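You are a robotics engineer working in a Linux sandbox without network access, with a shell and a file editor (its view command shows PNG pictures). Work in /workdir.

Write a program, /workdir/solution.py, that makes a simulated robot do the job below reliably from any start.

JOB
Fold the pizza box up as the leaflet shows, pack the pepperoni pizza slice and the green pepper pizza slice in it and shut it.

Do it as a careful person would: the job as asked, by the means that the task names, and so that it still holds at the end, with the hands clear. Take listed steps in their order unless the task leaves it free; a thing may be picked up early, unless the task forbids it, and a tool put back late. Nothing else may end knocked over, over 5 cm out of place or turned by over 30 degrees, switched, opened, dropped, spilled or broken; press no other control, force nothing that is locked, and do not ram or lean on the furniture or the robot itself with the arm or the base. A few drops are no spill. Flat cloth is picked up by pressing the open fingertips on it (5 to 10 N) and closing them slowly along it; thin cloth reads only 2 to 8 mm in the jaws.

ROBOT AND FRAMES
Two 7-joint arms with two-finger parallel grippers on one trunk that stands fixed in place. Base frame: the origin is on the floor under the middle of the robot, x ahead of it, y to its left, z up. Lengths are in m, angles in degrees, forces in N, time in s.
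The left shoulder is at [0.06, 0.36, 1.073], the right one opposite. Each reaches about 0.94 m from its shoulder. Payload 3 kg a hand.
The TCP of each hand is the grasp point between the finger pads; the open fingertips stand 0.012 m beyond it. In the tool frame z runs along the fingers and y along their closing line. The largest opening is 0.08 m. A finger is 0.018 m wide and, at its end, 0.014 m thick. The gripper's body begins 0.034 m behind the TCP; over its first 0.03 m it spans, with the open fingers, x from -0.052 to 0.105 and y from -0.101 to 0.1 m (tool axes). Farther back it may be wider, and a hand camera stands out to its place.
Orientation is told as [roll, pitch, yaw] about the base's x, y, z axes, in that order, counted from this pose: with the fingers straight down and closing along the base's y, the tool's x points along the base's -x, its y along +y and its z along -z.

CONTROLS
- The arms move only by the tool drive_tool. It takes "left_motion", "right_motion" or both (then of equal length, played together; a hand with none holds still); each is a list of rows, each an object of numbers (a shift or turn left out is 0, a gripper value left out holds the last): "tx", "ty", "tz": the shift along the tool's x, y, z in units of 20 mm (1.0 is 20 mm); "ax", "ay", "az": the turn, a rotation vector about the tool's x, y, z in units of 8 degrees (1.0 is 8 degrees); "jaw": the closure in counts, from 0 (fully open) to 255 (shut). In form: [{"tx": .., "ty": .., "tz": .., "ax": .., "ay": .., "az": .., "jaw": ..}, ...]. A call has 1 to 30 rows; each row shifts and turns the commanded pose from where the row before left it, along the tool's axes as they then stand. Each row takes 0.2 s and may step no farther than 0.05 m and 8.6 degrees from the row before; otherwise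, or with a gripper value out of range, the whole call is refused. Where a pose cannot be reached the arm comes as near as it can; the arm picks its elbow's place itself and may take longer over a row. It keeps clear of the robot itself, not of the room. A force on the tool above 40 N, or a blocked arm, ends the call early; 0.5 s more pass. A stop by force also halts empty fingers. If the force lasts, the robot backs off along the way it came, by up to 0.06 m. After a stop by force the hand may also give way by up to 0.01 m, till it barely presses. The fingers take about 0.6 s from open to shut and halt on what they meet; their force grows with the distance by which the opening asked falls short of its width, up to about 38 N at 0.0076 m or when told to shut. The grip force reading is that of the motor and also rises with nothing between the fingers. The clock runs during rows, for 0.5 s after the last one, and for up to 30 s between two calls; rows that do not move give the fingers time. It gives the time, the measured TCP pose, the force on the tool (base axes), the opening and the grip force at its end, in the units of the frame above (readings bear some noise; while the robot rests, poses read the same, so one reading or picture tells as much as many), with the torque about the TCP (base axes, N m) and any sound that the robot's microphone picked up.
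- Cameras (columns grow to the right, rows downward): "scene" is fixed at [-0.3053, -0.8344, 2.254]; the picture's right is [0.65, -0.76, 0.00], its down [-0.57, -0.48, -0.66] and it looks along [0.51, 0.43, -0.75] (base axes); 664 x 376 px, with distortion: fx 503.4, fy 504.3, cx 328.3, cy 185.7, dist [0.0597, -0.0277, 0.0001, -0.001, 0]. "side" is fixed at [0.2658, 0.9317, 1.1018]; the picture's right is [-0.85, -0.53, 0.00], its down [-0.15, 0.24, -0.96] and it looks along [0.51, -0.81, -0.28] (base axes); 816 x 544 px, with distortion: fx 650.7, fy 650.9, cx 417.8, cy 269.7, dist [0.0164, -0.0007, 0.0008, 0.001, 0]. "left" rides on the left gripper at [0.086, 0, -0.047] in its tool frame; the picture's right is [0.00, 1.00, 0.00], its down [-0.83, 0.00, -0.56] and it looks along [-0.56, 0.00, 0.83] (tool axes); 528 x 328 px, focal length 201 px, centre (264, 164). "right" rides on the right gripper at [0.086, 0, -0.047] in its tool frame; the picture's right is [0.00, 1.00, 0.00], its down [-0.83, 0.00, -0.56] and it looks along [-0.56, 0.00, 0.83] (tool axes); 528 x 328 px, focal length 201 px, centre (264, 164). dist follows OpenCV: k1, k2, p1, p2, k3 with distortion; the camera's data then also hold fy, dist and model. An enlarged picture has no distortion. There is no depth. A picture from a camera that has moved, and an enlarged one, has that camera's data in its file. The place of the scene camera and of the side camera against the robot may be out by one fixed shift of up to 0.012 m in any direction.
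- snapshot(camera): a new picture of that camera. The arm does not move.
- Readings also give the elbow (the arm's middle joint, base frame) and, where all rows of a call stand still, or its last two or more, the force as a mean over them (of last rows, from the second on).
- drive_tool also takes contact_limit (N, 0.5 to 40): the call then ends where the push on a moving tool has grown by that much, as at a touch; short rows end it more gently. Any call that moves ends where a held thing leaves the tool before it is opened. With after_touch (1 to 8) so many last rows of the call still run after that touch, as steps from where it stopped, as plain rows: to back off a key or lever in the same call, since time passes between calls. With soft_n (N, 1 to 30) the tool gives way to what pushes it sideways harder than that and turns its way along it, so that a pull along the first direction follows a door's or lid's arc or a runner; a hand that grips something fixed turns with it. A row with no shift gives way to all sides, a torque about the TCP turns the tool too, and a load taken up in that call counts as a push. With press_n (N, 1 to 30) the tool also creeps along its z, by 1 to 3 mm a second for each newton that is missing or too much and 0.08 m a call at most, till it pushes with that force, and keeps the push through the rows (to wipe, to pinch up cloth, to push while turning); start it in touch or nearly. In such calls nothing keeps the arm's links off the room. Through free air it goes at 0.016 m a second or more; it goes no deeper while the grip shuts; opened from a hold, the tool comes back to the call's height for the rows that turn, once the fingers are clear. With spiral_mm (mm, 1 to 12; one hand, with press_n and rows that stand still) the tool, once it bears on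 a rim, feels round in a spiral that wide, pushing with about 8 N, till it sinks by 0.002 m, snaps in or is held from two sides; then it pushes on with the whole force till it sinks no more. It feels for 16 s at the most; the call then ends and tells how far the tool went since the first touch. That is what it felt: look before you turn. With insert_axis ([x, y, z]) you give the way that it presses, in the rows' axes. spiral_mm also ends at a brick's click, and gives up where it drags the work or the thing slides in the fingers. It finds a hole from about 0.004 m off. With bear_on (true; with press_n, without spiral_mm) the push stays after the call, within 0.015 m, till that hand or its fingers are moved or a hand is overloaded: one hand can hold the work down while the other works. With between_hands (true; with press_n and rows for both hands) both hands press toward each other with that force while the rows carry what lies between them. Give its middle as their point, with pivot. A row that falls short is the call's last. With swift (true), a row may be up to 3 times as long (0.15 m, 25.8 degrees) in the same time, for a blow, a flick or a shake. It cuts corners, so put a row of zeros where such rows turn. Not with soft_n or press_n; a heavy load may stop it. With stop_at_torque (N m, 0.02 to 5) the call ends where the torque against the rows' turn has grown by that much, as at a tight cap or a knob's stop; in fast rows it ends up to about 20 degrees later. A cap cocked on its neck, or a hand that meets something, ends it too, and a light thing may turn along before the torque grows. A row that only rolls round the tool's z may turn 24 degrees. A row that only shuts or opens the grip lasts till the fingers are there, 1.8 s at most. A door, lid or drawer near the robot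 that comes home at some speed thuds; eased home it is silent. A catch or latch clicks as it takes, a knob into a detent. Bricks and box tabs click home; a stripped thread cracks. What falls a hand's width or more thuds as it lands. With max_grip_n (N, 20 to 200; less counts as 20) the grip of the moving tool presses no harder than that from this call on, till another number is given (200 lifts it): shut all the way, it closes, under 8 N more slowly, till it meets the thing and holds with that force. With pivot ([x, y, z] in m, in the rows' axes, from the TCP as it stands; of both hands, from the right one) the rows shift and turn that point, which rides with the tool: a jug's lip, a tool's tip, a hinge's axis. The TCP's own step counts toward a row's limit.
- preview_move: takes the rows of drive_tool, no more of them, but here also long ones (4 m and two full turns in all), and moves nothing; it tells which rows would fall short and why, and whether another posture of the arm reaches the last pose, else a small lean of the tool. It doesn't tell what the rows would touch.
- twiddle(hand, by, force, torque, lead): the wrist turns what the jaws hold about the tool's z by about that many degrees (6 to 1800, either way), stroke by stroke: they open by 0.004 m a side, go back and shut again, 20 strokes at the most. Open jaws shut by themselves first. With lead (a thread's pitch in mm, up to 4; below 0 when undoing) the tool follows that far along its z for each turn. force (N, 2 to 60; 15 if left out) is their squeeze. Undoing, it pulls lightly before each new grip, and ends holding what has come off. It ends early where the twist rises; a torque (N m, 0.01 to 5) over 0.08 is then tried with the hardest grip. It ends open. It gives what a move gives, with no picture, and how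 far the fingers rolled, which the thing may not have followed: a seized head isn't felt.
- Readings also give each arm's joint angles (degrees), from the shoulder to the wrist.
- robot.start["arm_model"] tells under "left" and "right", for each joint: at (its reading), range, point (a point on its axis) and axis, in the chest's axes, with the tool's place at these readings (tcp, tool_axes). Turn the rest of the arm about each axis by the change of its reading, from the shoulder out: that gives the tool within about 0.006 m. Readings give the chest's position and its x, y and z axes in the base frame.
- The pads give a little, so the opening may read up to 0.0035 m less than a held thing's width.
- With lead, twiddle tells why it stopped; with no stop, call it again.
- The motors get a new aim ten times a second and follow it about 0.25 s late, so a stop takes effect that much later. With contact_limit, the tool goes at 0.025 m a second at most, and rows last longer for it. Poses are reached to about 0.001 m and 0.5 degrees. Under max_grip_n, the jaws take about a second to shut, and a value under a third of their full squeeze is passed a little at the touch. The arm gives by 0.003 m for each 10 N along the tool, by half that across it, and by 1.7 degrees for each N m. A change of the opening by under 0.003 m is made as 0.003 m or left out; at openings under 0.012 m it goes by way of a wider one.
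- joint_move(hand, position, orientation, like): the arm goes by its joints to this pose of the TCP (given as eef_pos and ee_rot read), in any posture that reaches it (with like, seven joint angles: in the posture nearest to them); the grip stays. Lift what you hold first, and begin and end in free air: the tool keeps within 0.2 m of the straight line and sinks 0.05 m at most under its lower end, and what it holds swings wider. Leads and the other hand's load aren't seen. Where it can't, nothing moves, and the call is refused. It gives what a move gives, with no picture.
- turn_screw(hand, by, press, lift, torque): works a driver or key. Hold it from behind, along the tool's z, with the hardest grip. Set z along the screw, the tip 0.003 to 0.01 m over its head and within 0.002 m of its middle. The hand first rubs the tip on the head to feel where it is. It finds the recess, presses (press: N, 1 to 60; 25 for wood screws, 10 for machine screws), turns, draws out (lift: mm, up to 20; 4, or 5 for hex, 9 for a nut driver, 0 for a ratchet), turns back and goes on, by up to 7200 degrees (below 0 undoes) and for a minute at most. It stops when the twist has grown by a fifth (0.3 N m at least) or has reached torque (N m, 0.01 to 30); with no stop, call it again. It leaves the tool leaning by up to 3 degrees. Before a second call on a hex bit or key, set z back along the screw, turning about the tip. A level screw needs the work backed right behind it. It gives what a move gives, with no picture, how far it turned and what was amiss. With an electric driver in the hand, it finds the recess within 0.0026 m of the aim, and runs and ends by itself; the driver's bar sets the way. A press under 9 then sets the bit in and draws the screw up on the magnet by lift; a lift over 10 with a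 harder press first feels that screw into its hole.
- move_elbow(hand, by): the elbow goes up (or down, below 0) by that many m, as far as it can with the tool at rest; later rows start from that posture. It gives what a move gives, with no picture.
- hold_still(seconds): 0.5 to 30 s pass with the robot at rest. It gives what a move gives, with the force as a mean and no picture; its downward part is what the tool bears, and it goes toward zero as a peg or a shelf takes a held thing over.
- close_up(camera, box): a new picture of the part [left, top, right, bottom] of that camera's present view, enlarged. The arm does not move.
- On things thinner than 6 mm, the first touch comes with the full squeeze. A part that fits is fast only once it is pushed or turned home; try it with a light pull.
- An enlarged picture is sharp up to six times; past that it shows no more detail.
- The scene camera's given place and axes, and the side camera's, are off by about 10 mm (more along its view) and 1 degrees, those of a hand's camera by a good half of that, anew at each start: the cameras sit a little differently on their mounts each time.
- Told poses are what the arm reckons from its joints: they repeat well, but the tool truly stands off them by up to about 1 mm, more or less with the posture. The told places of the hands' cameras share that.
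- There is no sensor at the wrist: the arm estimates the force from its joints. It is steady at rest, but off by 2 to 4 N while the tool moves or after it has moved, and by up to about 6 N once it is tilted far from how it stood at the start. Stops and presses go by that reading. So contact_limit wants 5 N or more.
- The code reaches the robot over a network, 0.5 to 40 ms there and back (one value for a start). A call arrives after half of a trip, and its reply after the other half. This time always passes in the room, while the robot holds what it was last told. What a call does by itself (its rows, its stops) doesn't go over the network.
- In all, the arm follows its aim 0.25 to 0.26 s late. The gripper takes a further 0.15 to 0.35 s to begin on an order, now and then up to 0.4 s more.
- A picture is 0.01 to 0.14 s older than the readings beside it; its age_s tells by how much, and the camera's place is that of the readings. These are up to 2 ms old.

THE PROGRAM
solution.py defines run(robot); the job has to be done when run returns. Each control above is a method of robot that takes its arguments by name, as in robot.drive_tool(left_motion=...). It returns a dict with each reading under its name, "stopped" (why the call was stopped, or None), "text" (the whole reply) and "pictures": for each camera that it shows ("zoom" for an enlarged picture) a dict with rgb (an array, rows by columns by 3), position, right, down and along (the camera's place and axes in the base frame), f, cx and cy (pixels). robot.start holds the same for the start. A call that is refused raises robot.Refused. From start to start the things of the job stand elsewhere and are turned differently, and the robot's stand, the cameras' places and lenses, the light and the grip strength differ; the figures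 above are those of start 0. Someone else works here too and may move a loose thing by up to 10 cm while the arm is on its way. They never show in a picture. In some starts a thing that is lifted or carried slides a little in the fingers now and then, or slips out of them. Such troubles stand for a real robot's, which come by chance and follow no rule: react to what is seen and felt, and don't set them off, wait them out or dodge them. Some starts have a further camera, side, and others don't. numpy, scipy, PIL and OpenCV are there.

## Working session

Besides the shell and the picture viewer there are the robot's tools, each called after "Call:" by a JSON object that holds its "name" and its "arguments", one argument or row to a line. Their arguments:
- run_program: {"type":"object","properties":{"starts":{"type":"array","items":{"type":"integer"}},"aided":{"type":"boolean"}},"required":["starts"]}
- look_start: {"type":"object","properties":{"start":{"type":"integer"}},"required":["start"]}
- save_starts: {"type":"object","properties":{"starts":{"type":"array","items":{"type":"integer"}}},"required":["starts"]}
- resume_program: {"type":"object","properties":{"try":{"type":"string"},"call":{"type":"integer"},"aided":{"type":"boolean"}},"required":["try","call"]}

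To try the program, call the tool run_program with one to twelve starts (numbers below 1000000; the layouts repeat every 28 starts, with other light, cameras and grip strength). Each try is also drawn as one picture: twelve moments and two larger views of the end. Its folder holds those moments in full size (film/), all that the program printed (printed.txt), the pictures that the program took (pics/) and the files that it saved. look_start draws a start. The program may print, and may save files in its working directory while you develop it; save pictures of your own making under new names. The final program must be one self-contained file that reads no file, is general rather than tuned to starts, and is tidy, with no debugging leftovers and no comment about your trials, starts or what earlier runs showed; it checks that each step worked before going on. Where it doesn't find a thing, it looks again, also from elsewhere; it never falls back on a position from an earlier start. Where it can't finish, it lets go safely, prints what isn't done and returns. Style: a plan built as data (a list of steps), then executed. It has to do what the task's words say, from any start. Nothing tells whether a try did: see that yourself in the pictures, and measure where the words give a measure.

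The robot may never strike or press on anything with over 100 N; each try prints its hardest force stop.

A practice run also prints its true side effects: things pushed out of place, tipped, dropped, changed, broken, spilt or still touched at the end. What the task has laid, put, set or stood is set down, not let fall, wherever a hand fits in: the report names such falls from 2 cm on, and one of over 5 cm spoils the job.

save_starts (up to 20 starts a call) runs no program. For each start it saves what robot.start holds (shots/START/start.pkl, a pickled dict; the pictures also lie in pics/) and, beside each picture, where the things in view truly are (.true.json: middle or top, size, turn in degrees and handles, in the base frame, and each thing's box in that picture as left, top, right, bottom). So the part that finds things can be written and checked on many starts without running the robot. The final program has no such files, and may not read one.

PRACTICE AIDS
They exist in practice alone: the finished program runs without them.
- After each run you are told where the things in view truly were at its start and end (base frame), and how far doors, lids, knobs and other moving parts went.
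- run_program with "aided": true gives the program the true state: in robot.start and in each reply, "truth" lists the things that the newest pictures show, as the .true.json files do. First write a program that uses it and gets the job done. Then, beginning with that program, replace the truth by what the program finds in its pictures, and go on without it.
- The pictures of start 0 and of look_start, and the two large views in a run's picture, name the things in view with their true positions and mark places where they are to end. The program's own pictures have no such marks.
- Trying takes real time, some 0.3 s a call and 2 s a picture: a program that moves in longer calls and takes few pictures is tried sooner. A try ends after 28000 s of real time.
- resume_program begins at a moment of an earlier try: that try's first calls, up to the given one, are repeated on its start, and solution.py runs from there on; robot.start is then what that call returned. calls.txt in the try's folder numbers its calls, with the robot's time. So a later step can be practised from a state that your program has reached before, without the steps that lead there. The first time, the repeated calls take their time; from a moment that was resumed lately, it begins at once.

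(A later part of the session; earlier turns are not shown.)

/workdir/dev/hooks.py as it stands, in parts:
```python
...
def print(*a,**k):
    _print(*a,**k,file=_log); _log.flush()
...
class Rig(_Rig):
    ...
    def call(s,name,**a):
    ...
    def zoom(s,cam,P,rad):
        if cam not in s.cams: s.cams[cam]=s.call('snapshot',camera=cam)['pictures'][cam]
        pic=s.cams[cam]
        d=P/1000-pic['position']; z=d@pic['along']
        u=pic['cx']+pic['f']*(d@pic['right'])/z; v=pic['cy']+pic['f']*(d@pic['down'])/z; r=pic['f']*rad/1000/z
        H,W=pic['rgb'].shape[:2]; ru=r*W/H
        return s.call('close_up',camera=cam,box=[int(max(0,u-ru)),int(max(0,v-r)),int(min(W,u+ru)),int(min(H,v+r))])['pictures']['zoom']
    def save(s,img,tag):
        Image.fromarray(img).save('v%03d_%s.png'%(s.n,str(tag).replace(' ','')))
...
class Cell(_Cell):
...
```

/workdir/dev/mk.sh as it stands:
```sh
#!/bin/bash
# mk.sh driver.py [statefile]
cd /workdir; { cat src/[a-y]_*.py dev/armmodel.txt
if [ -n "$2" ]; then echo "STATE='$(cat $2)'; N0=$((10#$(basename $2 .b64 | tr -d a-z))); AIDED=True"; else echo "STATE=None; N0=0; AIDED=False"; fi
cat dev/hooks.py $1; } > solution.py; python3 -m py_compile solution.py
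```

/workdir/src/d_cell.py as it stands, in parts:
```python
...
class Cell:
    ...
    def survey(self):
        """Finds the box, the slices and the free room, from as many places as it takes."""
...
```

Call:
{"name": "run_program", "arguments": {
  "starts": [80,61,29,30,34,35,36,38,41,42,43,45],
  "aided": true
}}

```text
start 80: the program ran to its end; ended at 1010 s after 485 calls; force stops 0; side effects: none; picture: runs/101_start80/film.png
truly, at the start (base frame, m): pizza box middle [0.616, 0.134, 0.741], turned -3.0 degrees; pepperoni pizza slice middle [0.591, -0.345, 0.761], turned 0.0 degrees; pizza box inside top [0.616, 0.136, 0.743], turned -3.0 degrees; green pepper pizza slice middle [0.598, -0.185, 0.761], turned -5.0 degrees; pizza box left back ear middle [0.507, 0.26, 0.741], turned to 0.0 degrees (shut 90.0, open 0.0); pizza box left side middle [0.501, 0.14, 0.741], turned to 0.0 degrees (shut 90.0, open 0.0); pizza box back wall middle [0.622, 0.254, 0.741], turned to -0.0 degrees (shut 90.0, open 0.0); serving board middle [0.595, -0.265, 0.746], turned -3.0 degrees; pizza box left lid wing middle [0.522, 0.378, 0.741], turned to 0.0 degrees (shut 90.0, open 0.0); pizza box lid middle [0.628, 0.37, 0.741], turned to 0.0 degrees (shut 90.0, open 0.0); pizza box left front ear middle [0.495, 0.017, 0.741], turned to -0.0 degrees (shut 90.0, open 0.0); pizza box right back ear middle [0.737, 0.248, 0.741], turned to 0.0 degrees (shut 90.0, open 0.0); pizza box front wall middle [0.61, 0.013, 0.741], turned to -0.0 degrees (shut 90.0, open 0.0); pizza box right side middle [0.732, 0.128, 0.741], turned to 0.0 degrees (shut 90.0, open 0.0); pizza box wall top middle [0.609, -0.014, 0.741], turned to -0.0 degrees (shut 90.0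, open 0.0); pizza box inner wall middle [0.607, -0.041, 0.741], turned to 0.0 degrees (shut 90.0, open 0.0)
truly, at the end (base frame, m): pizza box middle [0.581, 0.099, 0.741], turned 81.0 degrees; pepperoni pizza slice middle [0.535, 0.102, 0.752], turned -9.0 degrees; pizza box inside top [0.579, 0.099, 0.743], turned 81.0 degrees; green pepper pizza slice middle [0.613, 0.092, 0.752], turned -9.0 degrees
truly, parts that move: pizza box left back ear turns from 90 (shut) to 0 (open) degrees: 0 at the start, -8.8 to 145.7 on the way, 89.5 at the end; pizza box left side turns from 90 (shut) to 0 (open) degrees: 0 at the start, 0 to 138.8 on the way, 89.4 at the end; pizza box back wall turns from 90 (shut) to 0 (open) degrees: -0 at the start, -0.2 to 90.6 on the way, 88.4 at the end; pizza box left lid wing turns from 90 (shut) to 0 (open) degrees: 0 at the start, -0.1 to 98.9 on the way, 87.7 at the end; pizza box lid turns from 90 (shut) to 0 (open) degrees: 0 at the start, -1.8 to 89.9 on the way, 89.9 at the end; pizza box left front ear turns from 90 (shut) to 0 (open) degrees: -0 at the start, -8.8 to 145.6 on the way, 89.6 at the end; pizza box right back ear turns from 90 (shut) to 0 (open) degrees: 0 at the start, -9.6 to 142.6 on the way, 89.5 at the end; pizza box front wall turns from 90 (shut) to 0 (open) degrees: -0 at the start, -0.1 to 90.7 on the way, 89.5 at the end

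start 61: the program ran to its end; ended at 1131 s after 550 calls; force stops 0; side effects: none; picture: runs/101_start61/film.png
truly, at the start (base frame, m): pizza box middle [0.66, 0.252, 0.741], turned -19.0 degrees; pepperoni pizza slice middle [0.703, -0.234, 0.761], turned -13.0 degrees; pizza box inside top [0.661, 0.254, 0.743], turned -19.0 degrees; green pepper pizza slice middle [0.747, -0.08, 0.761], turned -18.0 degrees; pizza box left side middle [0.551, 0.291, 0.741], turned to 0.0 degrees (shut 90.0, open 0.0); serving board middle [0.725, -0.157, 0.746], turned -16.0 degrees; pizza box left back ear middle [0.591, 0.404, 0.741], turned to 0.0 degrees (shut 90.0, open 0.0); pizza box left front ear middle [0.511, 0.175, 0.741], turned to -0.0 degrees (shut 90.0, open 0.0); pizza box inner wall middle [0.602, 0.087, 0.741], turned to 0.0 degrees (shut 90.0, open 0.0); pizza box back wall middle [0.7, 0.366, 0.741], turned to -0.0 degrees (shut 90.0, open 0.0); pizza box front wall middle [0.62, 0.138, 0.741], turned to -0.0 degrees (shut 90.0, open 0.0); pizza box left lid wing middle [0.64, 0.513, 0.741], turned to 0.0 degrees (shut 90.0, open 0.0); pizza box wall top middle [0.611, 0.113, 0.741], turned to -0.0 degrees (shut 90.0, open 0.0); pizza box right front ear middle [0.729, 0.099, 0.741], turned to -0.0 degrees (shut 90.0, open 0.0); pizza box lid middle [0.739, 0.475, 0.741], turned to 0.0 degrees (shut 90.0, open 0.0); pizza box right side middle [0.769, 0.214, 0.741], turned to 0.0 degrees (shut 90.0, open 0.0)
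truly, at the end (base frame, m): pizza box middle [0.613, 0.105, 0.741], turned 86.0 degrees; pepperoni pizza slice middle [0.569, 0.104, 0.752], turned -4.0 degrees; pizza box inside top [0.611, 0.106, 0.743], turned 86.0 degrees; green pepper pizza slice middle [0.646, 0.102, 0.752], turned -5.0 degrees
truly, parts that move: pizza box left side turns from 90 (shut) to 0 (open) degrees: 0 at the start, 0 to 139.7 on the way, 89.6 at the end; pizza box left back ear turns from 90 (shut) to 0 (open) degrees: 0 at the start, -10.9 to 144.3 on the way, 89.4 at the end; pizza box left front ear turns from 90 (shut) to 0 (open) degrees: -0 at the start, -10.9 to 145.5 on the way, 89.6 at the end; pizza box inner wall turns from 90 (shut) to 0 (open) degrees: 0 at the start, 0 to 112 on the way, 98.8 at the end; pizza box back wall turns from 90 (shut) to 0 (open) degrees: -0 at the start, -0.3 to 90.5 on the way, 88 at the end; pizza box front wall turns from 90 (shut) to 0 (open) degrees: -0 at the start, -0 to 90.8 on the way, 89.5 at the end; pizza box left lid wing turns from 90 (shut) to 0 (open) degrees: 0 at the start, 0 to 98.6 on the way, 87.7 at the end; pizza box wall top turns from 90 (shut) to 0 (open) degrees: -0 at the start, -0 to 95.7 on the way, 80.2 at the end

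start 29: the program ran to its end; ended at 1044 s after 505 calls; force stops 1, the hardest at 40 N; side effects: none; picture: runs/101_start29/film.png
truly, at the start (base frame, m): pizza box middle [0.642, 0.086, 0.741], turned -3.0 degrees; pepperoni pizza slice middle [0.617, -0.292, 0.761], turned -115.0 degrees; pizza box inside top [0.642, 0.088, 0.743], turned -3.0 degrees; green pepper pizza slice middle [0.758, -0.368, 0.761], turned -120.0 degrees; pizza box left side middle [0.526, 0.092, 0.741], turned to 0.0 degrees (shut 90.0, open 0.0); pizza box left back ear middle [0.532, 0.212, 0.741], turned to 0.0 degrees (shut 90.0, open 0.0); pizza box left front ear middle [0.521, -0.03, 0.741], turned to -0.0 degrees (shut 90.0, open 0.0); pizza box back wall middle [0.648, 0.207, 0.741], turned to -0.0 degrees (shut 90.0, open 0.0); pizza box front wall middle [0.636, -0.034, 0.741], turned to -0.0 degrees (shut 90.0, open 0.0); pizza box wall top middle [0.635, -0.062, 0.741], turned to -0.0 degrees (shut 90.0, open 0.0); pizza box inner wall middle [0.633, -0.089, 0.741], turned to 0.0 degrees (shut 90.0, open 0.0); pizza box right side middle [0.757, 0.081, 0.741], turned to 0.0 degrees (shut 90.0, open 0.0); pizza box left lid wing middle [0.548, 0.331, 0.741], turned to 0.0 degrees (shut 90.0, open 0.0); pizza box right back ear middle [0.763, 0.201, 0.741], turned to 0.0 degrees (shut 90.0, open 0.0); pizza box right front ear middle [0.751, -0.042, 0.741], turned to -0.0 degrees (shut 90.0, open 0.0); pizza box lid middle [0.653, 0.322, 0.741], turned to 0.0 degrees (shut 90.0, open 0.0)
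truly, at the end (base frame, m): pizza box middle [0.633, 0.092, 0.741], turned 86.0 degrees; pepperoni pizza slice middle [0.587, 0.092, 0.752], turned -5.0 degrees; pizza box inside top [0.631, 0.092, 0.743], turned 86.0 degrees; green pepper pizza slice middle [0.663, 0.088, 0.752], turned -4.0 degrees
truly, parts that move: pizza box left side turns from 90 (shut) to 0 (open) degrees: 0 at the start, 0 to 137 on the way, 88.9 at the end; pizza box left back ear turns from 90 (shut) to 0 (open) degrees: 0 at the start, -4.4 to 144.3 on the way, 89.5 at the end; pizza box left front ear turns from 90 (shut) to 0 (open) degrees: -0 at the start, -4.5 to 150.4 on the way, 89.6 at the end; pizza box back wall turns from 90 (shut) to 0 (open) degrees: -0 at the start, -0.2 to 90.6 on the way, 88.6 at the end; pizza box front wall turns from 90 (shut) to 0 (open) degrees: -0 at the start, -0.1 to 90.7 on the way, 89.6 at the end; pizza box wall top turns from 90 (shut) to 0 (open) degrees: -0 at the start, -0 to 80.1 on the way, 76.3 at the end; pizza box inner wall turns from 90 (shut) to 0 (open) degrees: 0 at the start, 0 to 121.4 on the way, 102.6 at the end; pizza box right side turns from 90 (shut) to 0 (open) degrees: 0 at the start, 0 to 139.1 on the way, 89.3 at the end

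start 30: the program ran to its end; ended at 1073 s after 524 calls; force stops 0; side effects: none; picture: runs/101_start30/film.png
truly, at the start (base frame, m): pizza box middle [0.731, 0.214, 0.741], turned -8.0 degrees; pepperoni pizza slice middle [0.679, -0.252, 0.761], turned -72.0 degrees; pizza box inside top [0.732, 0.215, 0.743], turned -8.0 degrees; green pepper pizza slice middle [0.833, -0.209, 0.761], turned -77.0 degrees; serving board middle [0.756, -0.231, 0.746], turned -75.0 degrees; pizza box left side middle [0.617, 0.229, 0.741], turned to 0.0 degrees (shut 90.0, open 0.0); pizza box left back ear middle [0.633, 0.348, 0.741], turned to 0.0 degrees (shut 90.0, open 0.0); pizza box left front ear middle [0.6, 0.108, 0.741], turned to -0.0 degrees (shut 90.0, open 0.0); pizza box back wall middle [0.747, 0.333, 0.741], turned to -0.0 degrees (shut 90.0, open 0.0); pizza box left lid wing middle [0.658, 0.465, 0.741], turned to 0.0 degrees (shut 90.0, open 0.0); pizza box front wall middle [0.715, 0.094, 0.741], turned to -0.0 degrees (shut 90.0, open 0.0); pizza box wall top middle [0.712, 0.067, 0.741], turned to -0.0 degrees (shut 90.0, open 0.0); pizza box lid middle [0.763, 0.448, 0.741], turned to 0.0 degrees (shut 90.0, open 0.0); pizza box inner wall middle [0.708, 0.04, 0.741], turned to 0.0 degrees (shut 90.0, open 0.0); pizza box right side middle [0.846, 0.198, 0.741], turned to 0.0 degrees (shut 90.0, open 0.0); pizza box right back ear middle [0.862, 0.317, 0.741], turned to 0.0 degrees (shut 90.0, open 0.0)
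truly, at the end (base frame, m): pizza box middle [0.652, 0.056, 0.741], turned 86.0 degrees; pepperoni pizza slice middle [0.607, 0.056, 0.752], turned -4.0 degrees; pizza box inside top [0.651, 0.057, 0.743], turned 86.0 degrees; green pepper pizza slice middle [0.685, 0.053, 0.752], turned -4.0 degrees
truly, parts that move: pizza box left side turns from 90 (shut) to 0 (open) degrees: 0 at the start, 0 to 138.5 on the way, 89.4 at the end; pizza box left back ear turns from 90 (shut) to 0 (open) degrees: 0 at the start, -8.2 to 145.2 on the way, 89.5 at the end; pizza box left front ear turns from 90 (shut) to 0 (open) degrees: -0 at the start, -8.2 to 147.4 on the way, 89.6 at the end; pizza box back wall turns from 90 (shut) to 0 (open) degrees: -0 at the start, -0.2 to 90.6 on the way, 88.8 at the end; pizza box left lid wing turns from 90 (shut) to 0 (open) degrees: 0 at the start, 0 to 99.1 on the way, 87.6 at the end; pizza box front wall turns from 90 (shut) to 0 (open) degrees: -0 at the start, -0.1 to 90.7 on the way, 89.5 at the end; pizza box wall top turns from 90 (shut) to 0 (open) degrees: -0 at the start, -0 to 96.5 on the way, 80.3 at the end; pizza box lid turns from 90 (shut) to 0 (open) degrees: 0 at the start, -1.8 to 88.9 on the way, 88.9 at the end

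start 34: the program ran to its end; ended at 1036 s after 508 calls; force stops 1, the hardest at 40 N; side effects: none; picture: runs/101_start34/film.png
truly, at the start (base frame, m): pizza box middle [0.691, 0.119, 0.741], turned 36.0 degrees; pepperoni pizza slice middle [0.704, -0.26, 0.761], turned -46.0 degrees; pizza box inside top [0.69, 0.121, 0.743], turned 36.0 degrees; green pepper pizza slice middle [0.825, -0.156, 0.761], turned -51.0 degrees; pizza box left back ear middle [0.526, 0.148, 0.741], turned to 0.0 degrees (shut 90.0, open 0.0); pizza box back wall middle [0.619, 0.217, 0.741], turned to -0.0 degrees (shut 90.0, open 0.0); pizza box left lid wing middle [0.464, 0.25, 0.741], turned to 0.0 degrees (shut 90.0, open 0.0); pizza box lid middle [0.551, 0.31, 0.741], turned to -0.0 degrees (shut 90.0, open 0.0); pizza box left side middle [0.597, 0.051, 0.741], turned to 0.0 degrees (shut 90.0, open 0.0); pizza box right back ear middle [0.713, 0.285, 0.741], turned to 0.0 degrees (shut 90.0, open 0.0); pizza box right lid wing middle [0.635, 0.375, 0.741], turned to 0.0 degrees (shut 90.0, open 0.0); pizza box lid flap middle [0.486, 0.4, 0.741], turned to 0.0 degrees (shut 90.0, open 0.0); pizza box right side middle [0.784, 0.188, 0.741], turned to 0.0 degrees (shut 90.0, open 0.0); pizza box left front ear middle [0.669, -0.048, 0.741], turned to -0.0 degrees (shut 90.0, open 0.0); pizza box front wall middle [0.762, 0.022, 0.741], turned to -0.0 degrees (shut 90.0, open 0.0); pizza box wall top middle [0.778, 0.0, 0.741], turned to -0.0 degrees (shut 90.0, open 0.0)
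truly, at the end (base frame, m): pizza box middle [0.633, 0.09, 0.741], turned 86.0 degrees; pepperoni pizza slice middle [0.589, 0.09, 0.752], turned -4.0 degrees; pizza box inside top [0.631, 0.09, 0.743], turned 86.0 degrees; green pepper pizza slice middle [0.666, 0.085, 0.752], turned -4.0 degrees
truly, parts that move: pizza box left back ear turns from 90 (shut) to 0 (open) degrees: 0 at the start, -14 to 142.5 on the way, 89.5 at the end; pizza box back wall turns from 90 (shut) to 0 (open) degrees: -0 at the start, -0.2 to 90.5 on the way, 88.4 at the end; pizza box left lid wing turns from 90 (shut) to 0 (open) degrees: 0 at the start, 0 to 99 on the way, 87.6 at the end; pizza box lid turns from 90 (shut) to 0 (open) degrees: -0 at the start, -2.4 to 89 on the way, 89 at the end; pizza box left side turns from 90 (shut) to 0 (open) degrees: 0 at the start, 0 to 141.3 on the way, 89.5 at the end; pizza box right back ear turns from 90 (shut) to 0 (open) degrees: 0 at the start, -9.1 to 143.8 on the way, 89.5 at the end; pizza box right lid wing turns from 90 (shut) to 0 (open) degrees: 0 at the start, 0 to 98.7 on the way, 87.6 at the end; pizza box lid flap turns from 90 (shut) to 0 (open) degrees: 0 at the start, -0.2 to 112.6 on the way, 90.3 at the end

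start 35: the program ran to its end; ended at 1089 s after 543 calls; force stops 0; side effects: none; picture: runs/101_start35/film.png
truly, at the start (base frame, m): pizza box middle [0.629, 0.203, 0.741], turned 28.0 degrees; pepperoni pizza slice middle [0.847, -0.062, 0.761], turned 142.0 degrees; pizza box inside top [0.628, 0.204, 0.743], turned 28.0 degrees; green pepper pizza slice middle [0.743, -0.183, 0.761], turned 137.0 degrees; pizza box back wall middle [0.572, 0.309, 0.741], turned to -0.0 degrees (shut 90.0, open 0.0); pizza box lid middle [0.517, 0.411, 0.741], turned to 0.0 degrees (shut 90.0, open 0.0); pizza box left back ear middle [0.471, 0.254, 0.741], turned to 0.0 degrees (shut 90.0, open 0.0); pizza box left lid wing middle [0.423, 0.364, 0.741], turned to 0.0 degrees (shut 90.0, open 0.0); pizza box right back ear middle [0.674, 0.363, 0.741], turned to 0.0 degrees (shut 90.0, open 0.0); pizza box right lid wing middle [0.609, 0.464, 0.741], turned to 0.0 degrees (shut 90.0, open 0.0); pizza box left side middle [0.527, 0.148, 0.741], turned to 0.0 degrees (shut 90.0, open 0.0); pizza box lid flap middle [0.465, 0.509, 0.741], turned to 0.0 degrees (shut 90.0, open 0.0); pizza box right side middle [0.731, 0.258, 0.741], turned to 0.0 degrees (shut 90.0, open 0.0); serving board middle [0.795, -0.123, 0.746], turned 139.0 degrees; pizza box front wall middle [0.686, 0.096, 0.741], turned to -0.0 degrees (shut 90.0, open 0.0); pizza box left front ear middle [0.586, 0.04, 0.741], turned to -0.0 degrees (shut 90.0, open 0.0)
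truly, at the end (base frame, m): pizza box middle [0.628, 0.088, 0.741], turned 86.0 degrees; pepperoni pizza slice middle [0.66, 0.083, 0.752], turned 176.0 degrees; pizza box inside top [0.626, 0.089, 0.743], turned 86.0 degrees; green pepper pizza slice middle [0.58, 0.09, 0.752], turned 176.0 degrees
truly, parts that move: pizza box back wall turns from 90 (shut) to 0 (open) degrees: -0 at the start, -0.3 to 90.6 on the way, 87.2 at the end; pizza box lid turns from 90 (shut) to 0 (open) degrees: 0 at the start, -1.5 to 90.7 on the way, 90.7 at the end; pizza box left back ear turns from 90 (shut) to 0 (open) degrees: 0 at the start, -4.9 to 144.5 on the way, 89.4 at the end; pizza box left lid wing turns from 90 (shut) to 0 (open) degrees: 0 at the start, 0 to 98.9 on the way, 87.6 at the end; pizza box right back ear turns from 90 (shut) to 0 (open) degrees: 0 at the start, -12.2 to 142.3 on the way, 89.4 at the end; pizza box right lid wing turns from 90 (shut) to 0 (open) degrees: 0 at the start, 0 to 99.3 on the way, 87.6 at the end; pizza box left side turns from 90 (shut) to 0 (open) degrees: 0 at the start, 0 to 136.9 on the way, 89.4 at the end; pizza box lid flap turns from 90 (shut) to 0 (open) degrees: 0 at the start, -0.5 to 112.3 on the way, 88.4 at the end

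start 36: the program ran to its end; ended at 1077 s after 527 calls; force stops 0; side effects: none; picture: runs/101_start36/film.png
truly, at the start (base frame, m): pizza box middle [0.691, 0.179, 0.741], turned -9.0 degrees; pepperoni pizza slice middle [0.84, -0.3, 0.761], turned 88.0 degrees; pizza box inside top [0.691, 0.18, 0.743], turned -9.0 degrees; green pepper pizza slice middle [0.681, -0.286, 0.761], turned 83.0 degrees; pizza box left side middle [0.577, 0.197, 0.741], turned to 0.0 degrees (shut 90.0, open 0.0); pizza box left front ear middle [0.557, 0.077, 0.741], turned to -0.0 degrees (shut 90.0, open 0.0); pizza box left back ear middle [0.597, 0.316, 0.741], turned to 0.0 degrees (shut 90.0, open 0.0); serving board middle [0.76, -0.293, 0.746], turned 85.0 degrees; pizza box front wall middle [0.671, 0.059, 0.741], turned to -0.0 degrees (shut 90.0, open 0.0); pizza box inner wall middle [0.662, 0.006, 0.741], turned to 0.0 degrees (shut 90.0, open 0.0); pizza box wall top middle [0.667, 0.032, 0.741], turned to -0.0 degrees (shut 90.0, open 0.0); pizza box back wall middle [0.711, 0.298, 0.741], turned to -0.0 degrees (shut 90.0, open 0.0); pizza box left lid wing middle [0.626, 0.432, 0.741], turned to 0.0 degrees (shut 90.0, open 0.0)
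truly, at the end (base frame, m): pizza box middle [0.651, 0.06, 0.741], turned 86.0 degrees; pepperoni pizza slice middle [0.682, 0.054, 0.752], turned 176.0 degrees; pizza box inside top [0.649, 0.06, 0.743], turned 86.0 degrees; green pepper pizza slice middle [0.605, 0.06, 0.752], turned 176.0 degrees
truly, parts that move: pizza box left side turns from 90 (shut) to 0 (open) degrees: 0 at the start, 0 to 138.1 on the way, 89.3 at the end; pizza box left front ear turns from 90 (shut) to 0 (open) degrees: -0 at the start, -7.4 to 146.1 on the way, 89.6 at the end; pizza box left back ear turns from 90 (shut) to 0 (open) degrees: 0 at the start, -7.4 to 144.5 on the way, 89.5 at the end; pizza box front wall turns from 90 (shut) to 0 (open) degrees: -0 at the start, -0.1 to 90.7 on the way, 89.4 at the end; pizza box inner wall turns from 90 (shut) to 0 (open) degrees: 0 at the start, 0 to 109.8 on the way, 95.5 at the end; pizza box wall top turns from 90 (shut) to 0 (open) degrees: -0 at the start, -0 to 93.7 on the way, 83.6 at the end; pizza box back wall turns from 90 (shut) to 0 (open) degrees: -0 at the start, -0.4 to 90.5 on the way, 88.4 at the end; pizza box left lid wing turns from 90 (shut) to 0 (open) degrees: 0 at the start, 0 to 99.1 on the way, 87.6 at the end

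start 38: the program ran to its end; ended at 1083 s after 524 calls; force stops 0; side effects: none; picture: runs/101_start38/film.png
truly, at the start (base frame, m): pizza box middle [0.714, 0.093, 0.741], turned 0.0 degrees; pepperoni pizza slice middle [0.701, -0.193, 0.761], turned -93.0 degrees; pizza box inside top [0.714, 0.095, 0.743], turned 0.0 degrees; green pepper pizza slice middle [0.86, -0.209, 0.761], turned -98.0 degrees; pizza box left back ear middle [0.597, 0.213, 0.741], turned to 0.0 degrees (shut 90.0, open 0.0); pizza box left side middle [0.598, 0.092, 0.741], turned to 0.0 degrees (shut 90.0, open 0.0); pizza box back wall middle [0.713, 0.214, 0.741], turned to -0.0 degrees (shut 90.0, open 0.0); pizza box left lid wing middle [0.606, 0.332, 0.741], turned to 0.0 degrees (shut 90.0, open 0.0); pizza box left front ear middle [0.599, -0.03, 0.741], turned to -0.0 degrees (shut 90.0, open 0.0); pizza box lid middle [0.712, 0.33, 0.741], turned to 0.0 degrees (shut 90.0, open 0.0); pizza box front wall middle [0.715, -0.027, 0.741], turned to -0.0 degrees (shut 90.0, open 0.0); pizza box inner wall middle [0.715, -0.082, 0.741], turned to 0.0 degrees (shut 90.0, open 0.0); serving board middle [0.78, -0.201, 0.746], turned -96.0 degrees; pizza box wall top middle [0.715, -0.055, 0.741], turned to -0.0 degrees (shut 90.0, open 0.0); pizza box right back ear middle [0.828, 0.215, 0.741], turned to 0.0 degrees (shut 90.0, open 0.0); pizza box right side middle [0.829, 0.094, 0.741], turned to 0.0 degrees (shut 90.0, open 0.0)
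truly, at the end (base frame, m): pizza box middle [0.629, 0.088, 0.741], turned 86.0 degrees; pepperoni pizza slice middle [0.583, 0.087, 0.752], turned -4.0 degrees; pizza box inside top [0.628, 0.088, 0.743], turned 86.0 degrees; green pepper pizza slice middle [0.661, 0.084, 0.752], turned -4.0 degrees
truly, parts that move: pizza box left back ear turns from 90 (shut) to 0 (open) degrees: 0 at the start, -8.7 to 145.5 on the way, 89.5 at the end; pizza box left side turns from 90 (shut) to 0 (open) degrees: 0 at the start, 0 to 138.7 on the way, 89.3 at the end; pizza box back wall turns from 90 (shut) to 0 (open) degrees: -0 at the start, -0.2 to 90.6 on the way, 88.2 at the end; pizza box left lid wing turns from 90 (shut) to 0 (open) degrees: 0 at the start, -0.1 to 99 on the way, 87.6 at the end; pizza box left front ear turns from 90 (shut) to 0 (open) degrees: -0 at the start, -8.7 to 145.3 on the way, 89.6 at the end; pizza box lid turns from 90 (shut) to 0 (open) degrees: 0 at the start, -2.1 to 89.5 on the way, 89.5 at the end; pizza box front wall turns from 90 (shut) to 0 (open) degrees: -0 at the start, -0.1 to 90.7 on the way, 89.5 at the end; pizza box inner wall turns from 90 (shut) to 0 (open) degrees: 0 at the start, 0 to 117.9 on the way, 99.1 at the end

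start 41: the program ran to its end; ended at 1042 s after 511 calls; force stops 0; side effects: none; picture: runs/101_start41/film.png
truly, at the start (base frame, m): pizza box middle [0.649, 0.226, 0.741], turned 24.0 degrees; pepperoni pizza slice middle [0.865, -0.125, 0.761], turned 123.0 degrees; pizza box inside top [0.648, 0.228, 0.743], turned 24.0 degrees; green pepper pizza slice middle [0.726, -0.204, 0.761], turned 118.0 degrees; pizza box left side middle [0.543, 0.179, 0.741], turned to 0.0 degrees (shut 90.0, open 0.0); pizza box left back ear middle [0.495, 0.289, 0.741], turned to 0.0 degrees (shut 90.0, open 0.0); pizza box back wall middle [0.6, 0.337, 0.741], turned to -0.0 degrees (shut 90.0, open 0.0); pizza box left front ear middle [0.593, 0.068, 0.741], turned to -0.0 degrees (shut 90.0, open 0.0); pizza box left lid wing middle [0.455, 0.402, 0.741], turned to 0.0 degrees (shut 90.0, open 0.0); pizza box front wall middle [0.698, 0.116, 0.741], turned to -0.0 degrees (shut 90.0, open 0.0); pizza box lid middle [0.553, 0.442, 0.741], turned to 0.0 degrees (shut 90.0, open 0.0); pizza box wall top middle [0.709, 0.091, 0.741], turned to -0.0 degrees (shut 90.0, open 0.0); pizza box right side middle [0.755, 0.273, 0.741], turned to 0.0 degrees (shut 90.0, open 0.0); pizza box right back ear middle [0.706, 0.383, 0.741], turned to 0.0 degrees (shut 90.0, open 0.0); pizza box inner wall middle [0.72, 0.066, 0.741], turned to 0.0 degrees (shut 90.0, open 0.0); pizza box right lid wing middle [0.648, 0.488, 0.741], turned to 0.0 degrees (shut 90.0, open 0.0)
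truly, at the end (base frame, m): pizza box middle [0.632, 0.09, 0.741], turned 85.0 degrees; pepperoni pizza slice middle [0.664, 0.086, 0.752], turned 175.0 degrees; pizza box inside top [0.631, 0.09, 0.743], turned 85.0 degrees; green pepper pizza slice middle [0.587, 0.092, 0.752], turned 175.0 degrees
truly, parts that move: pizza box left side turns from 90 (shut) to 0 (open) degrees: 0 at the start, 0 to 142.9 on the way, 89.5 at the end; pizza box left back ear turns from 90 (shut) to 0 (open) degrees: 0 at the start, -14.8 to 141.1 on the way, 89.5 at the end; pizza box back wall turns from 90 (shut) to 0 (open) degrees: -0 at the start, -0.4 to 90.5 on the way, 88.4 at the end; pizza box left front ear turns from 90 (shut) to 0 (open) degrees: -0 at the start, -14.5 to 145.8 on the way, 89.6 at the end; pizza box left lid wing turns from 90 (shut) to 0 (open) degrees: 0 at the start, 0 to 98.6 on the way, 87.7 at the end; pizza box front wall turns from 90 (shut) to 0 (open) degrees: -0 at the start, -0.1 to 90.6 on the way, 89.5 at the end; pizza box lid turns from 90 (shut) to 0 (open) degrees: 0 at the start, -2 to 89.1 on the way, 89.1 at the end; pizza box wall top turns from 90 (shut) to 0 (open) degrees: -0 at the start, -0 to 96.6 on the way, 80.4 at the end

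start 42: the program ran to its end; ended at 1034 s after 508 calls; force stops 0; side effects: none; picture: runs/101_start42/film.png
truly, at the start (base frame, m): pizza box middle [0.616, 0.098, 0.741], turned 17.0 degrees; pepperoni pizza slice middle [0.901, -0.168, 0.761], turned 141.0 degrees; pizza box inside top [0.615, 0.1, 0.743], turned 17.0 degrees; green pepper pizza slice middle [0.793, -0.287, 0.761], turned 136.0 degrees; pizza box right back ear middle [0.69, 0.248, 0.741], turned to 0.0 degrees (shut 90.0, open 0.0); pizza box back wall middle [0.58, 0.213, 0.741], turned to -0.0 degrees (shut 90.0, open 0.0); pizza box right side middle [0.726, 0.133, 0.741], turned to 0.0 degrees (shut 90.0, open 0.0); pizza box right lid wing middle [0.645, 0.358, 0.741], turned to 0.0 degrees (shut 90.0, open 0.0); pizza box lid middle [0.545, 0.324, 0.741], turned to 0.0 degrees (shut 90.0, open 0.0); pizza box left back ear middle [0.47, 0.178, 0.741], turned to 0.0 degrees (shut 90.0, open 0.0); pizza box left side middle [0.506, 0.063, 0.741], turned to 0.0 degrees (shut 90.0, open 0.0); pizza box right front ear middle [0.763, 0.016, 0.741], turned to -0.0 degrees (shut 90.0, open 0.0); pizza box left front ear middle [0.543, -0.053, 0.741], turned to -0.0 degrees (shut 90.0, open 0.0); pizza box front wall middle [0.652, -0.017, 0.741], turned to -0.0 degrees (shut 90.0, open 0.0); pizza box left lid wing middle [0.443, 0.295, 0.741], turned to 0.0 degrees (shut 90.0, open 0.0); pizza box wall top middle [0.661, -0.043, 0.741], turned to -0.0 degrees (shut 90.0, open 0.0)
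truly, at the end (base frame, m): pizza box middle [0.632, 0.086, 0.741], turned 87.0 degrees; pepperoni pizza slice middle [0.665, 0.081, 0.752], turned 177.0 degrees; pizza box inside top [0.631, 0.086, 0.743], turned 87.0 degrees; green pepper pizza slice middle [0.587, 0.084, 0.752], turned 177.0 degrees
truly, parts that move: pizza box right back ear turns from 90 (shut) to 0 (open) degrees: 0 at the start, -7.2 to 144.1 on the way, 89.5 at the end; pizza box back wall turns from 90 (shut) to 0 (open) degrees: -0 at the start, -0.2 to 90.5 on the way, 89.1 at the end; pizza box right side turns from 90 (shut) to 0 (open) degrees: 0 at the start, 0 to 138 on the way, 89.4 at the end; pizza box right lid wing turns from 90 (shut) to 0 (open) degrees: 0 at the start, -0.2 to 99.1 on the way, 87.6 at the end; pizza box lid turns from 90 (shut) to 0 (open) degrees: 0 at the start, -1.7 to 88.7 on the way, 88.7 at the end; pizza box left back ear turns from 90 (shut) to 0 (open) degrees: 0 at the start, -10.6 to 143.1 on the way, 89.5 at the end; pizza box left side turns from 90 (shut) to 0 (open) degrees: 0 at the start, 0 to 139.6 on the way, 89.4 at the end; pizza box right front ear turns from 90 (shut) to 0 (open) degrees: -0 at the start, -7.2 to 148.2 on the way, 89.6 at the end

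start 43: the program ran to its end; ended at 1044 s after 505 calls; force stops 0; side effects: none; picture: runs/101_start43/film.png
truly, at the start (base frame, m): pizza box middle [0.615, 0.069, 0.741], turned -13.0 degrees; pepperoni pizza slice middle [0.801, -0.428, 0.761], turned 32.0 degrees; pizza box inside top [0.616, 0.071, 0.743], turned -13.0 degrees; green pepper pizza slice middle [0.723, -0.288, 0.761], turned 27.0 degrees; pizza box back wall middle [0.642, 0.187, 0.741], turned to -0.0 degrees (shut 90.0, open 0.0); pizza box lid middle [0.668, 0.3, 0.741], turned to 0.0 degrees (shut 90.0, open 0.0); pizza box right back ear middle [0.755, 0.161, 0.741], turned to 0.0 degrees (shut 90.0, open 0.0); pizza box left back ear middle [0.53, 0.212, 0.741], turned to 0.0 degrees (shut 90.0, open 0.0); pizza box right lid wing middle [0.772, 0.279, 0.741], turned to 0.0 degrees (shut 90.0, open 0.0); pizza box left lid wing middle [0.566, 0.326, 0.741], turned to 0.0 degrees (shut 90.0, open 0.0); pizza box right side middle [0.728, 0.044, 0.741], turned to 0.0 degrees (shut 90.0, open 0.0); pizza box left side middle [0.503, 0.095, 0.741], turned to 0.0 degrees (shut 90.0, open 0.0); box leaflet middle [0.945, 0.195, 0.873], turned -82.0 degrees; serving board middle [0.762, -0.358, 0.746], turned 29.0 degrees; pizza box lid flap middle [0.693, 0.408, 0.741], turned to 0.0 degrees (shut 90.0, open 0.0); pizza box front wall middle [0.589, -0.048, 0.741], turned to -0.0 degrees (shut 90.0, open 0.0)
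truly, at the end (base frame, m): pizza box middle [0.628, 0.088, 0.741], turned 85.0 degrees; pepperoni pizza slice middle [0.661, 0.085, 0.752], turned -4.0 degrees; pizza box inside top [0.626, 0.088, 0.743], turned 85.0 degrees; green pepper pizza slice middle [0.581, 0.088, 0.752], turned -5.0 degrees
truly, parts that move: pizza box back wall turns from 90 (shut) to 0 (open) degrees: -0 at the start, -0.2 to 90.5 on the way, 88.4 at the end; pizza box lid turns from 90 (shut) to 0 (open) degrees: 0 at the start, -1.6 to 89.3 on the way, 89.3 at the end; pizza box right back ear turns from 90 (shut) to 0 (open) degrees: 0 at the start, -21.3 to 141.4 on the way, 89.5 at the end; pizza box left back ear turns from 90 (shut) to 0 (open) degrees: 0 at the start, -11.1 to 146 on the way, 89.5 at the end; pizza box right lid wing turns from 90 (shut) to 0 (open) degrees: 0 at the start, 0 to 99.2 on the way, 87.7 at the end; pizza box left lid wing turns from 90 (shut) to 0 (open) degrees: 0 at the start, 0 to 98.8 on the way, 87.6 at the end; pizza box right side turns from 90 (shut) to 0 (open) degrees: 0 at the start, 0 to 143.9 on the way, 89.6 at the end; pizza box left side turns from 90 (shut) to 0 (open) degrees: 0 at the start, 0 to 139.9 on the way, 89.3 at the end

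start 45: the program ran to its end; ended at 1070 s after 526 calls; force stops 0; side effects: none; picture: runs/101_start45/film.png
truly, at the start (base frame, m): pizza box middle [0.635, 0.232, 0.741], turned 22.0 degrees; pepperoni pizza slice middle [0.685, -0.181, 0.761], turned -30.0 degrees; pizza box inside top [0.634, 0.233, 0.743], turned 22.0 degrees; green pepper pizza slice middle [0.773, -0.047, 0.761], turned -35.0 degrees; serving board middle [0.729, -0.114, 0.746], turned -33.0 degrees; pizza box left back ear middle [0.483, 0.301, 0.741], turned to 0.0 degrees (shut 90.0, open 0.0); pizza box back wall middle [0.59, 0.344, 0.741], turned to -0.0 degrees (shut 90.0, open 0.0); pizza box left side middle [0.527, 0.189, 0.741], turned to 0.0 degrees (shut 90.0, open 0.0); pizza box left lid wing middle [0.448, 0.415, 0.741], turned to 0.0 degrees (shut 90.0, open 0.0); pizza box lid middle [0.547, 0.451, 0.741], turned to 0.0 degrees (shut 90.0, open 0.0); pizza box right back ear middle [0.698, 0.386, 0.741], turned to 0.0 degrees (shut 90.0, open 0.0); pizza box inner wall middle [0.7, 0.069, 0.741], turned to 0.0 degrees (shut 90.0, open 0.0); pizza box left front ear middle [0.573, 0.075, 0.741], turned to -0.0 degrees (shut 90.0, open 0.0); pizza box right side middle [0.742, 0.275, 0.741], turned to 0.0 degrees (shut 90.0, open 0.0); pizza box front wall middle [0.68, 0.12, 0.741], turned to -0.0 degrees (shut 90.0, open 0.0); pizza box wall top middle [0.69, 0.094, 0.741], turned to -0.0 degrees (shut 90.0, open 0.0)
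truly, at the end (base frame, m): pizza box middle [0.621, 0.096, 0.741], turned 87.0 degrees; pepperoni pizza slice middle [0.574, 0.093, 0.752], turned -3.0 degrees; pizza box inside top [0.619, 0.096, 0.743], turned 87.0 degrees; green pepper pizza slice middle [0.654, 0.091, 0.752], turned -3.0 degrees
truly, parts that move: pizza box left back ear turns from 90 (shut) to 0 (open) degrees: 0 at the start, -10.8 to 144.8 on the way, 89.5 at the end; pizza box back wall turns from 90 (shut) to 0 (open) degrees: -0 at the start, -0.2 to 90.6 on the way, 88.1 at the end; pizza box left side turns from 90 (shut) to 0 (open) degrees: 0 at the start, 0 to 139.7 on the way, 89.6 at the end; pizza box left lid wing turns from 90 (shut) to 0 (open) degrees: 0 at the start, -0.1 to 99.2 on the way, 87.7 at the end; pizza box lid turns from 90 (shut) to 0 (open) degrees: 0 at the start, -1.4 to 89.9 on the way, 89.9 at the end; pizza box right back ear turns from 90 (shut) to 0 (open) degrees: 0 at the start, -10 to 142.9 on the way, 89.4 at the end; pizza box inner wall turns from 90 (shut) to 0 (open) degrees: 0 at the start, 0 to 120.5 on the way, 101.4 at the end; pizza box left front ear turns from 90 (shut) to 0 (open) degrees: -0 at the start, -10.8 to 146.6 on the way, 89.6 at the end
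```

```bash
cd /workdir; dev/sum.sh 12
```

```text
== 101_start29 OK 1066 s; worst look 2.6
   [19 one side] JOINT 20 left 7 [ 11.  24.  12. 119.  -8.  38. 114.]
   [19 one side] STOP 84 drive_tool stopped in row 1 (left hand): the force on the tool passed i [(array([-1., -0.,  7.]), 13.7)]
   [19 one side] Could not fold up one side: stopped in row 1 (left hand): the force on the tool passed its limit at 40 N (the readings are from after the stop); the c
   [91 one side] LOOK 93 l [702.  85.  -2.] moved 39.6 err [0.7 0.9 0.1] [228   0] Lbear=-2 Lside=75 | Lside=74
   [201 front ears] JOINT 203 right 7 [   5.   81.   81.   59.  -77.   87. -206.]
   [315 lid's flap] JOINT 323 left 7 [ -61.   48.   48.   84.   11.  100. -205.]
== 101_start30 OK 1045 s; worst look 1.8
   [315 lid's flap] JOINT 317 right 7 [ 72.  61. -56.  69.  49.  73. 116.]
   [315 lid's flap] JOINT 339 left 7 [ -77.   33.   53.  110.   27.   80. -205.]
   [354 right wing] JOINT 357 right 7 [ 28.  54.  17.  63. -15.  66. 114.]
== 101_start34 OK 1051 s; worst look 2.1
   [88 other side] STOP 123 drive_tool stopped in row 3 (left hand): the force on the tool passed i [(array([-5.,  2.,  4.]), 69.6)]
   [88 other side] Could not fold up the other side: stopped in row 3 (left hand): the force on the tool passed its limit at 40 N (the readings are from after the stop);
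   [298 lid's flap] JOINT 300 right 7 [ 76.  44. -44.  89.  34.  60. 115.]
   [298 lid's flap] JOINT 322 left 7 [ -95.   26.   68.  119.   27.   83. -205.]
   [337 right wing] JOINT 339 right 7 [ 33.  45.  12.  71.  -9.  65. 115.]
== 101_start35 OK 1121 s; worst look 1.9
   [20 one side] JOINT 21 left 7 [ 60.  22. -44. 131.  26.  36. 114.]
   [312 lid's flap] JOINT 314 right 7 [ 78.  58. -55.  72.  48.  72. 115.]
   [312 lid's flap] JOINT 336 left 7 [ -94.   26.   67.  118.   27.   84. -205.]
   [351 right wing] JOINT 353 right 7 [ 33.  46.  12.  70.  -9.  66. 115.]
   [510 flap inside] JOINT 516 right 7 [ 25.  42.  24. 110. -80.  35. 114.]
== 101_start36 OK 1109 s; worst look 3.6
   [184 back ears] LOOK 212 l [650. 103.  -8.] moved 3.4 err [ 0.   3.6 -0.1] [144   0] Lbear=-2 Lside=81 Rbear=-7 Rfear=-6 Rside=85 | Lside=82 Rbear=-5 Rfear=-4 Rside=8
   [320 lid's flap] JOINT 322 right 7 [ 69.  54. -48.  76.  40.  67. 116.]
   [320 lid's flap] JOINT 344 left 7 [ -79.   34.   54.  111.   26.   80. -205.]
== 101_start38 OK 1074 s; worst look 2.0
   [19 one side] JOINT 20 left 7 [ 12.  32.   8. 104.  -7.  44. 114.]
   [311 lid's flap] JOINT 319 left 7 [ -59.   44.   45.   88.   16.   96. -205.]
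== 101_start41 OK 1044 s; worst look 1.7
   [19 one side] JOINT 20 left 7 [ 38.  20. -26. 128.  15.  35. 115.]
   [292 lid's flap] JOINT 300 left 7 [ -74.   42.   56.   99.   12.   93. -205.]
== 101_start42 OK 1034 s; worst look 1.9
   [19 one side] JOINT 20 left 7 [ 62.  24. -38. 126.  24.  38. 115.]
   [168 back ears] JOINT 169 right 7 [ 44.  45.  -1.  77.   1.  59. 115.]
   [292 lid's flap] JOINT 300 left 7 [ -56.   44.   43.   88.   19.   95. -205.]
   [315 right wing] JOINT 317 right 7 [ 60.  38. -29.  82.  19.  66. 116.]
== 101_start43 OK 1086 s; worst look 2.1
   [184 back ears] JOINT 185 right 7 [   8.   52.   50.   85.  -43.   63. -205.]
   [312 lid's flap] JOINT 320 left 7 [ -57.   41.   44.   92.   19.   93. -205.]
   [335 right wing] JOINT 337 right 7 [ 62.  35. -31.  86.  19.  64. 116.]
   [472 flap inside] JOINT 478 right 7 [ 26.  42.  23. 110. -79.  35. 114.]
== 101_start45 OK 1075 s; worst look 3.9
   [19 one side] JOINT 20 left 7 [ 31.  16. -20. 132.  10.  33. 116.]
   [229 front ears] LOOK 239 r [551. 195.  -2.] moved 4.8 err [1.  3.9 0.2] [89  0] Lbear=86 Lside=80 Rbear=86 Rfear=-2 Rside=79 | Lbear=85 Lside=79 Rbear=84 Rside=80
   [312 lid's flap] JOINT 337 left 7 [ -94.   25.   66.  118.   28.   84. -205.]
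   [493 flap inside] JOINT 499 right 7 [ 25.  42.  24. 110. -80.  36. 114.]
== 101_start61 OK 1141 s; worst look 1.6
   [273 lock it] REFUSED 274 joint_move it found no way there; nothing moved
   [341 lid's flap] JOINT 343 right 7 [ 74.  47. -45.  85.  36.  63. 115.]
   [341 lid's flap] JOINT 365 left 7 [ -95.   27.   67.  118.   27.   83. -205.]
   [380 right wing] JOINT 383 right 7 [ 34.  48.  11.  72.  -9.  61. 115.]
   [517 flap inside] JOINT 523 right 7 [ 29.  43.  22. 109. -77.  36. 115.]
== 101_start80 OK 1004 s; worst look 2.5
   [19 one side] JOINT 20 left 7 [ -4.  19.  22. 128. -12.  35. 114.]
   [276 lid's flap] JOINT 300 left 7 [ -95.   27.   67.  118.   27.   84. -205.]
   [315 right wing] JOINT 317 right 7 [ 34.  45.  10.  70.  -8.  65. 115.]
   [452 flap inside] JOINT 458 right 7 [ 41.  39.  12. 112. -69.  34. 119.]
```

View /workdir/runs/101_start61/film.png

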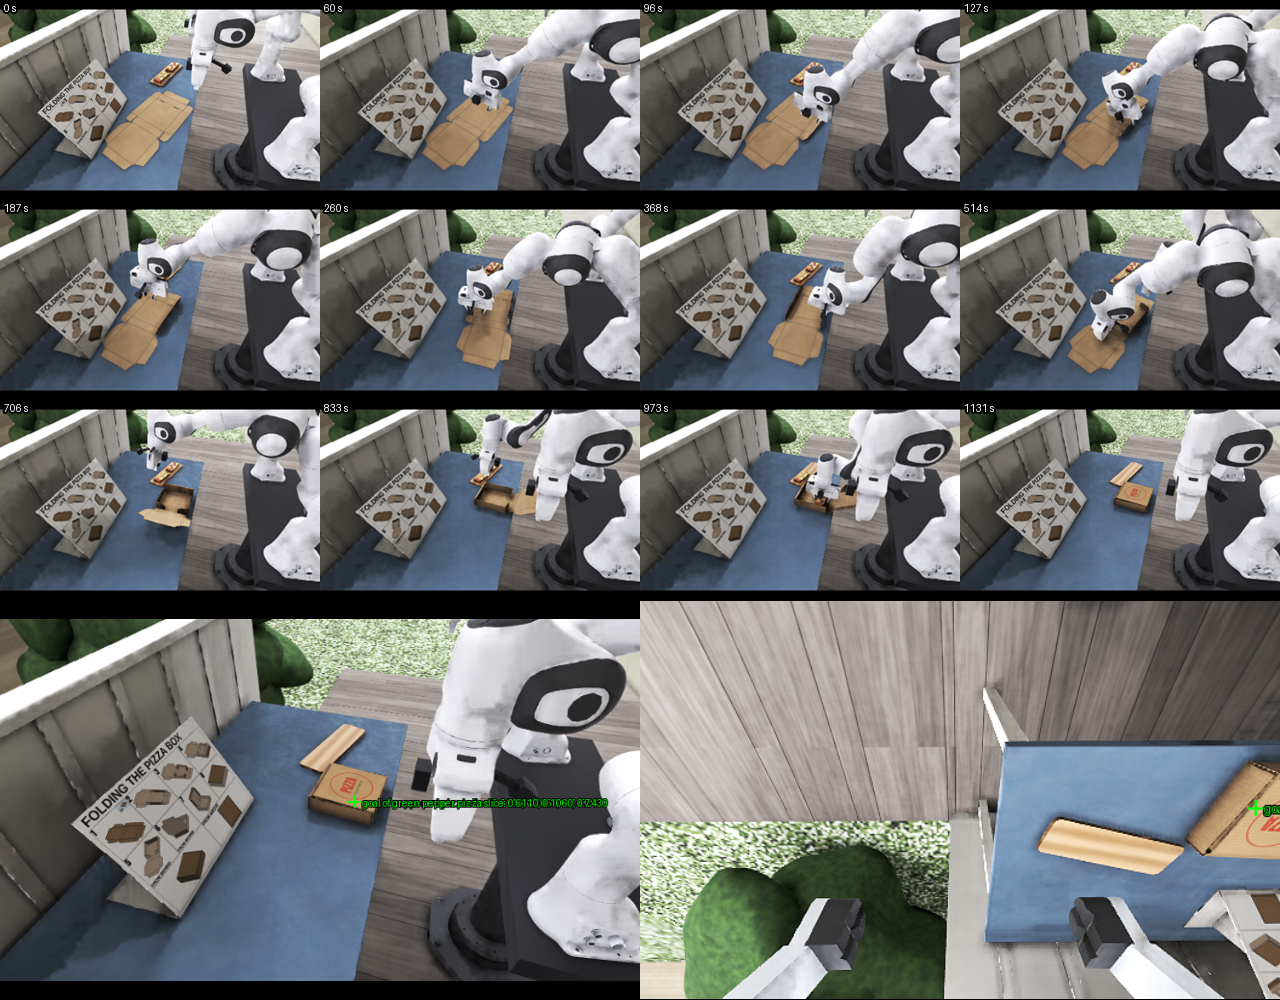

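```bash
cd /workdir; ls dev | head -150 | tr '\n' ' '; echo; ls pics | head; ls runs | head -8; ls runs/001*/ runs/001*/pics | head -40
```

```text
a.png an11.py an12.py armmodel.txt b.png e1.py e10.py e11.py e12.py e13.py e14.py e15.py e16.py e17.py e18.py e19.py e2.py e20.py e21.py e22.py e23.py e24.py e25.py e3.py e30.py e31.py e32.py e33.py e34.py e35.py e36.py e37.py e38.py e39.py e4.py e40.py e41.py e42.py e43.py e44.py e45.py e46.py e47.py e5.py e6.py e7.py e8.py e9.py final.py fitc.py full.py head.txt hooks.py last.sh lay.py layouts.py lib0.py lib1.py mk.sh offl.py ops.py ops2.py p1.py p2.py p3.py p4.py p5.py q1.py q2.py q20.py q3.py q4.py q5.py q6.py q7.py q8.py rect.py shots.py sub.py sum.sh summ.py t2.py t3.py t_ik.py tile.py v1.py v10.py v2.py v3.py v4.py v5.py v6.py v7.py v8.py v9.py vs.py w1.py x80.py x81.py x82.py 
003_start1
004_start1
005_start1
006_start1
007_start1
008_start1
009_start1
010_start1ls: cannot access 'runs/001*/': No such file or directory
ls: cannot access 'runs/001*/pics': No such file or directory
```

```bash
cd /workdir; cat > dev/x90.py <<'E'
def run(robot):
    cell=Cell(robot); cell.survey()
    rig=cell.rig
    t=rig.T.get('box leaflet'); print(t)
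    P=1000*np.array(t['centre'])
    rig.save(rig.zoom('scene',P,190)['rgb'],'scene')
    pic=rig.call('snapshot',camera='left')['pictures']['left']; rig.save(pic['rgb'],'left')
    rig.save(rig.zoom('left',P,200)['rgb'],'leftz')
E
dev/mk.sh dev/x90.py
```

```text
(no output)
```

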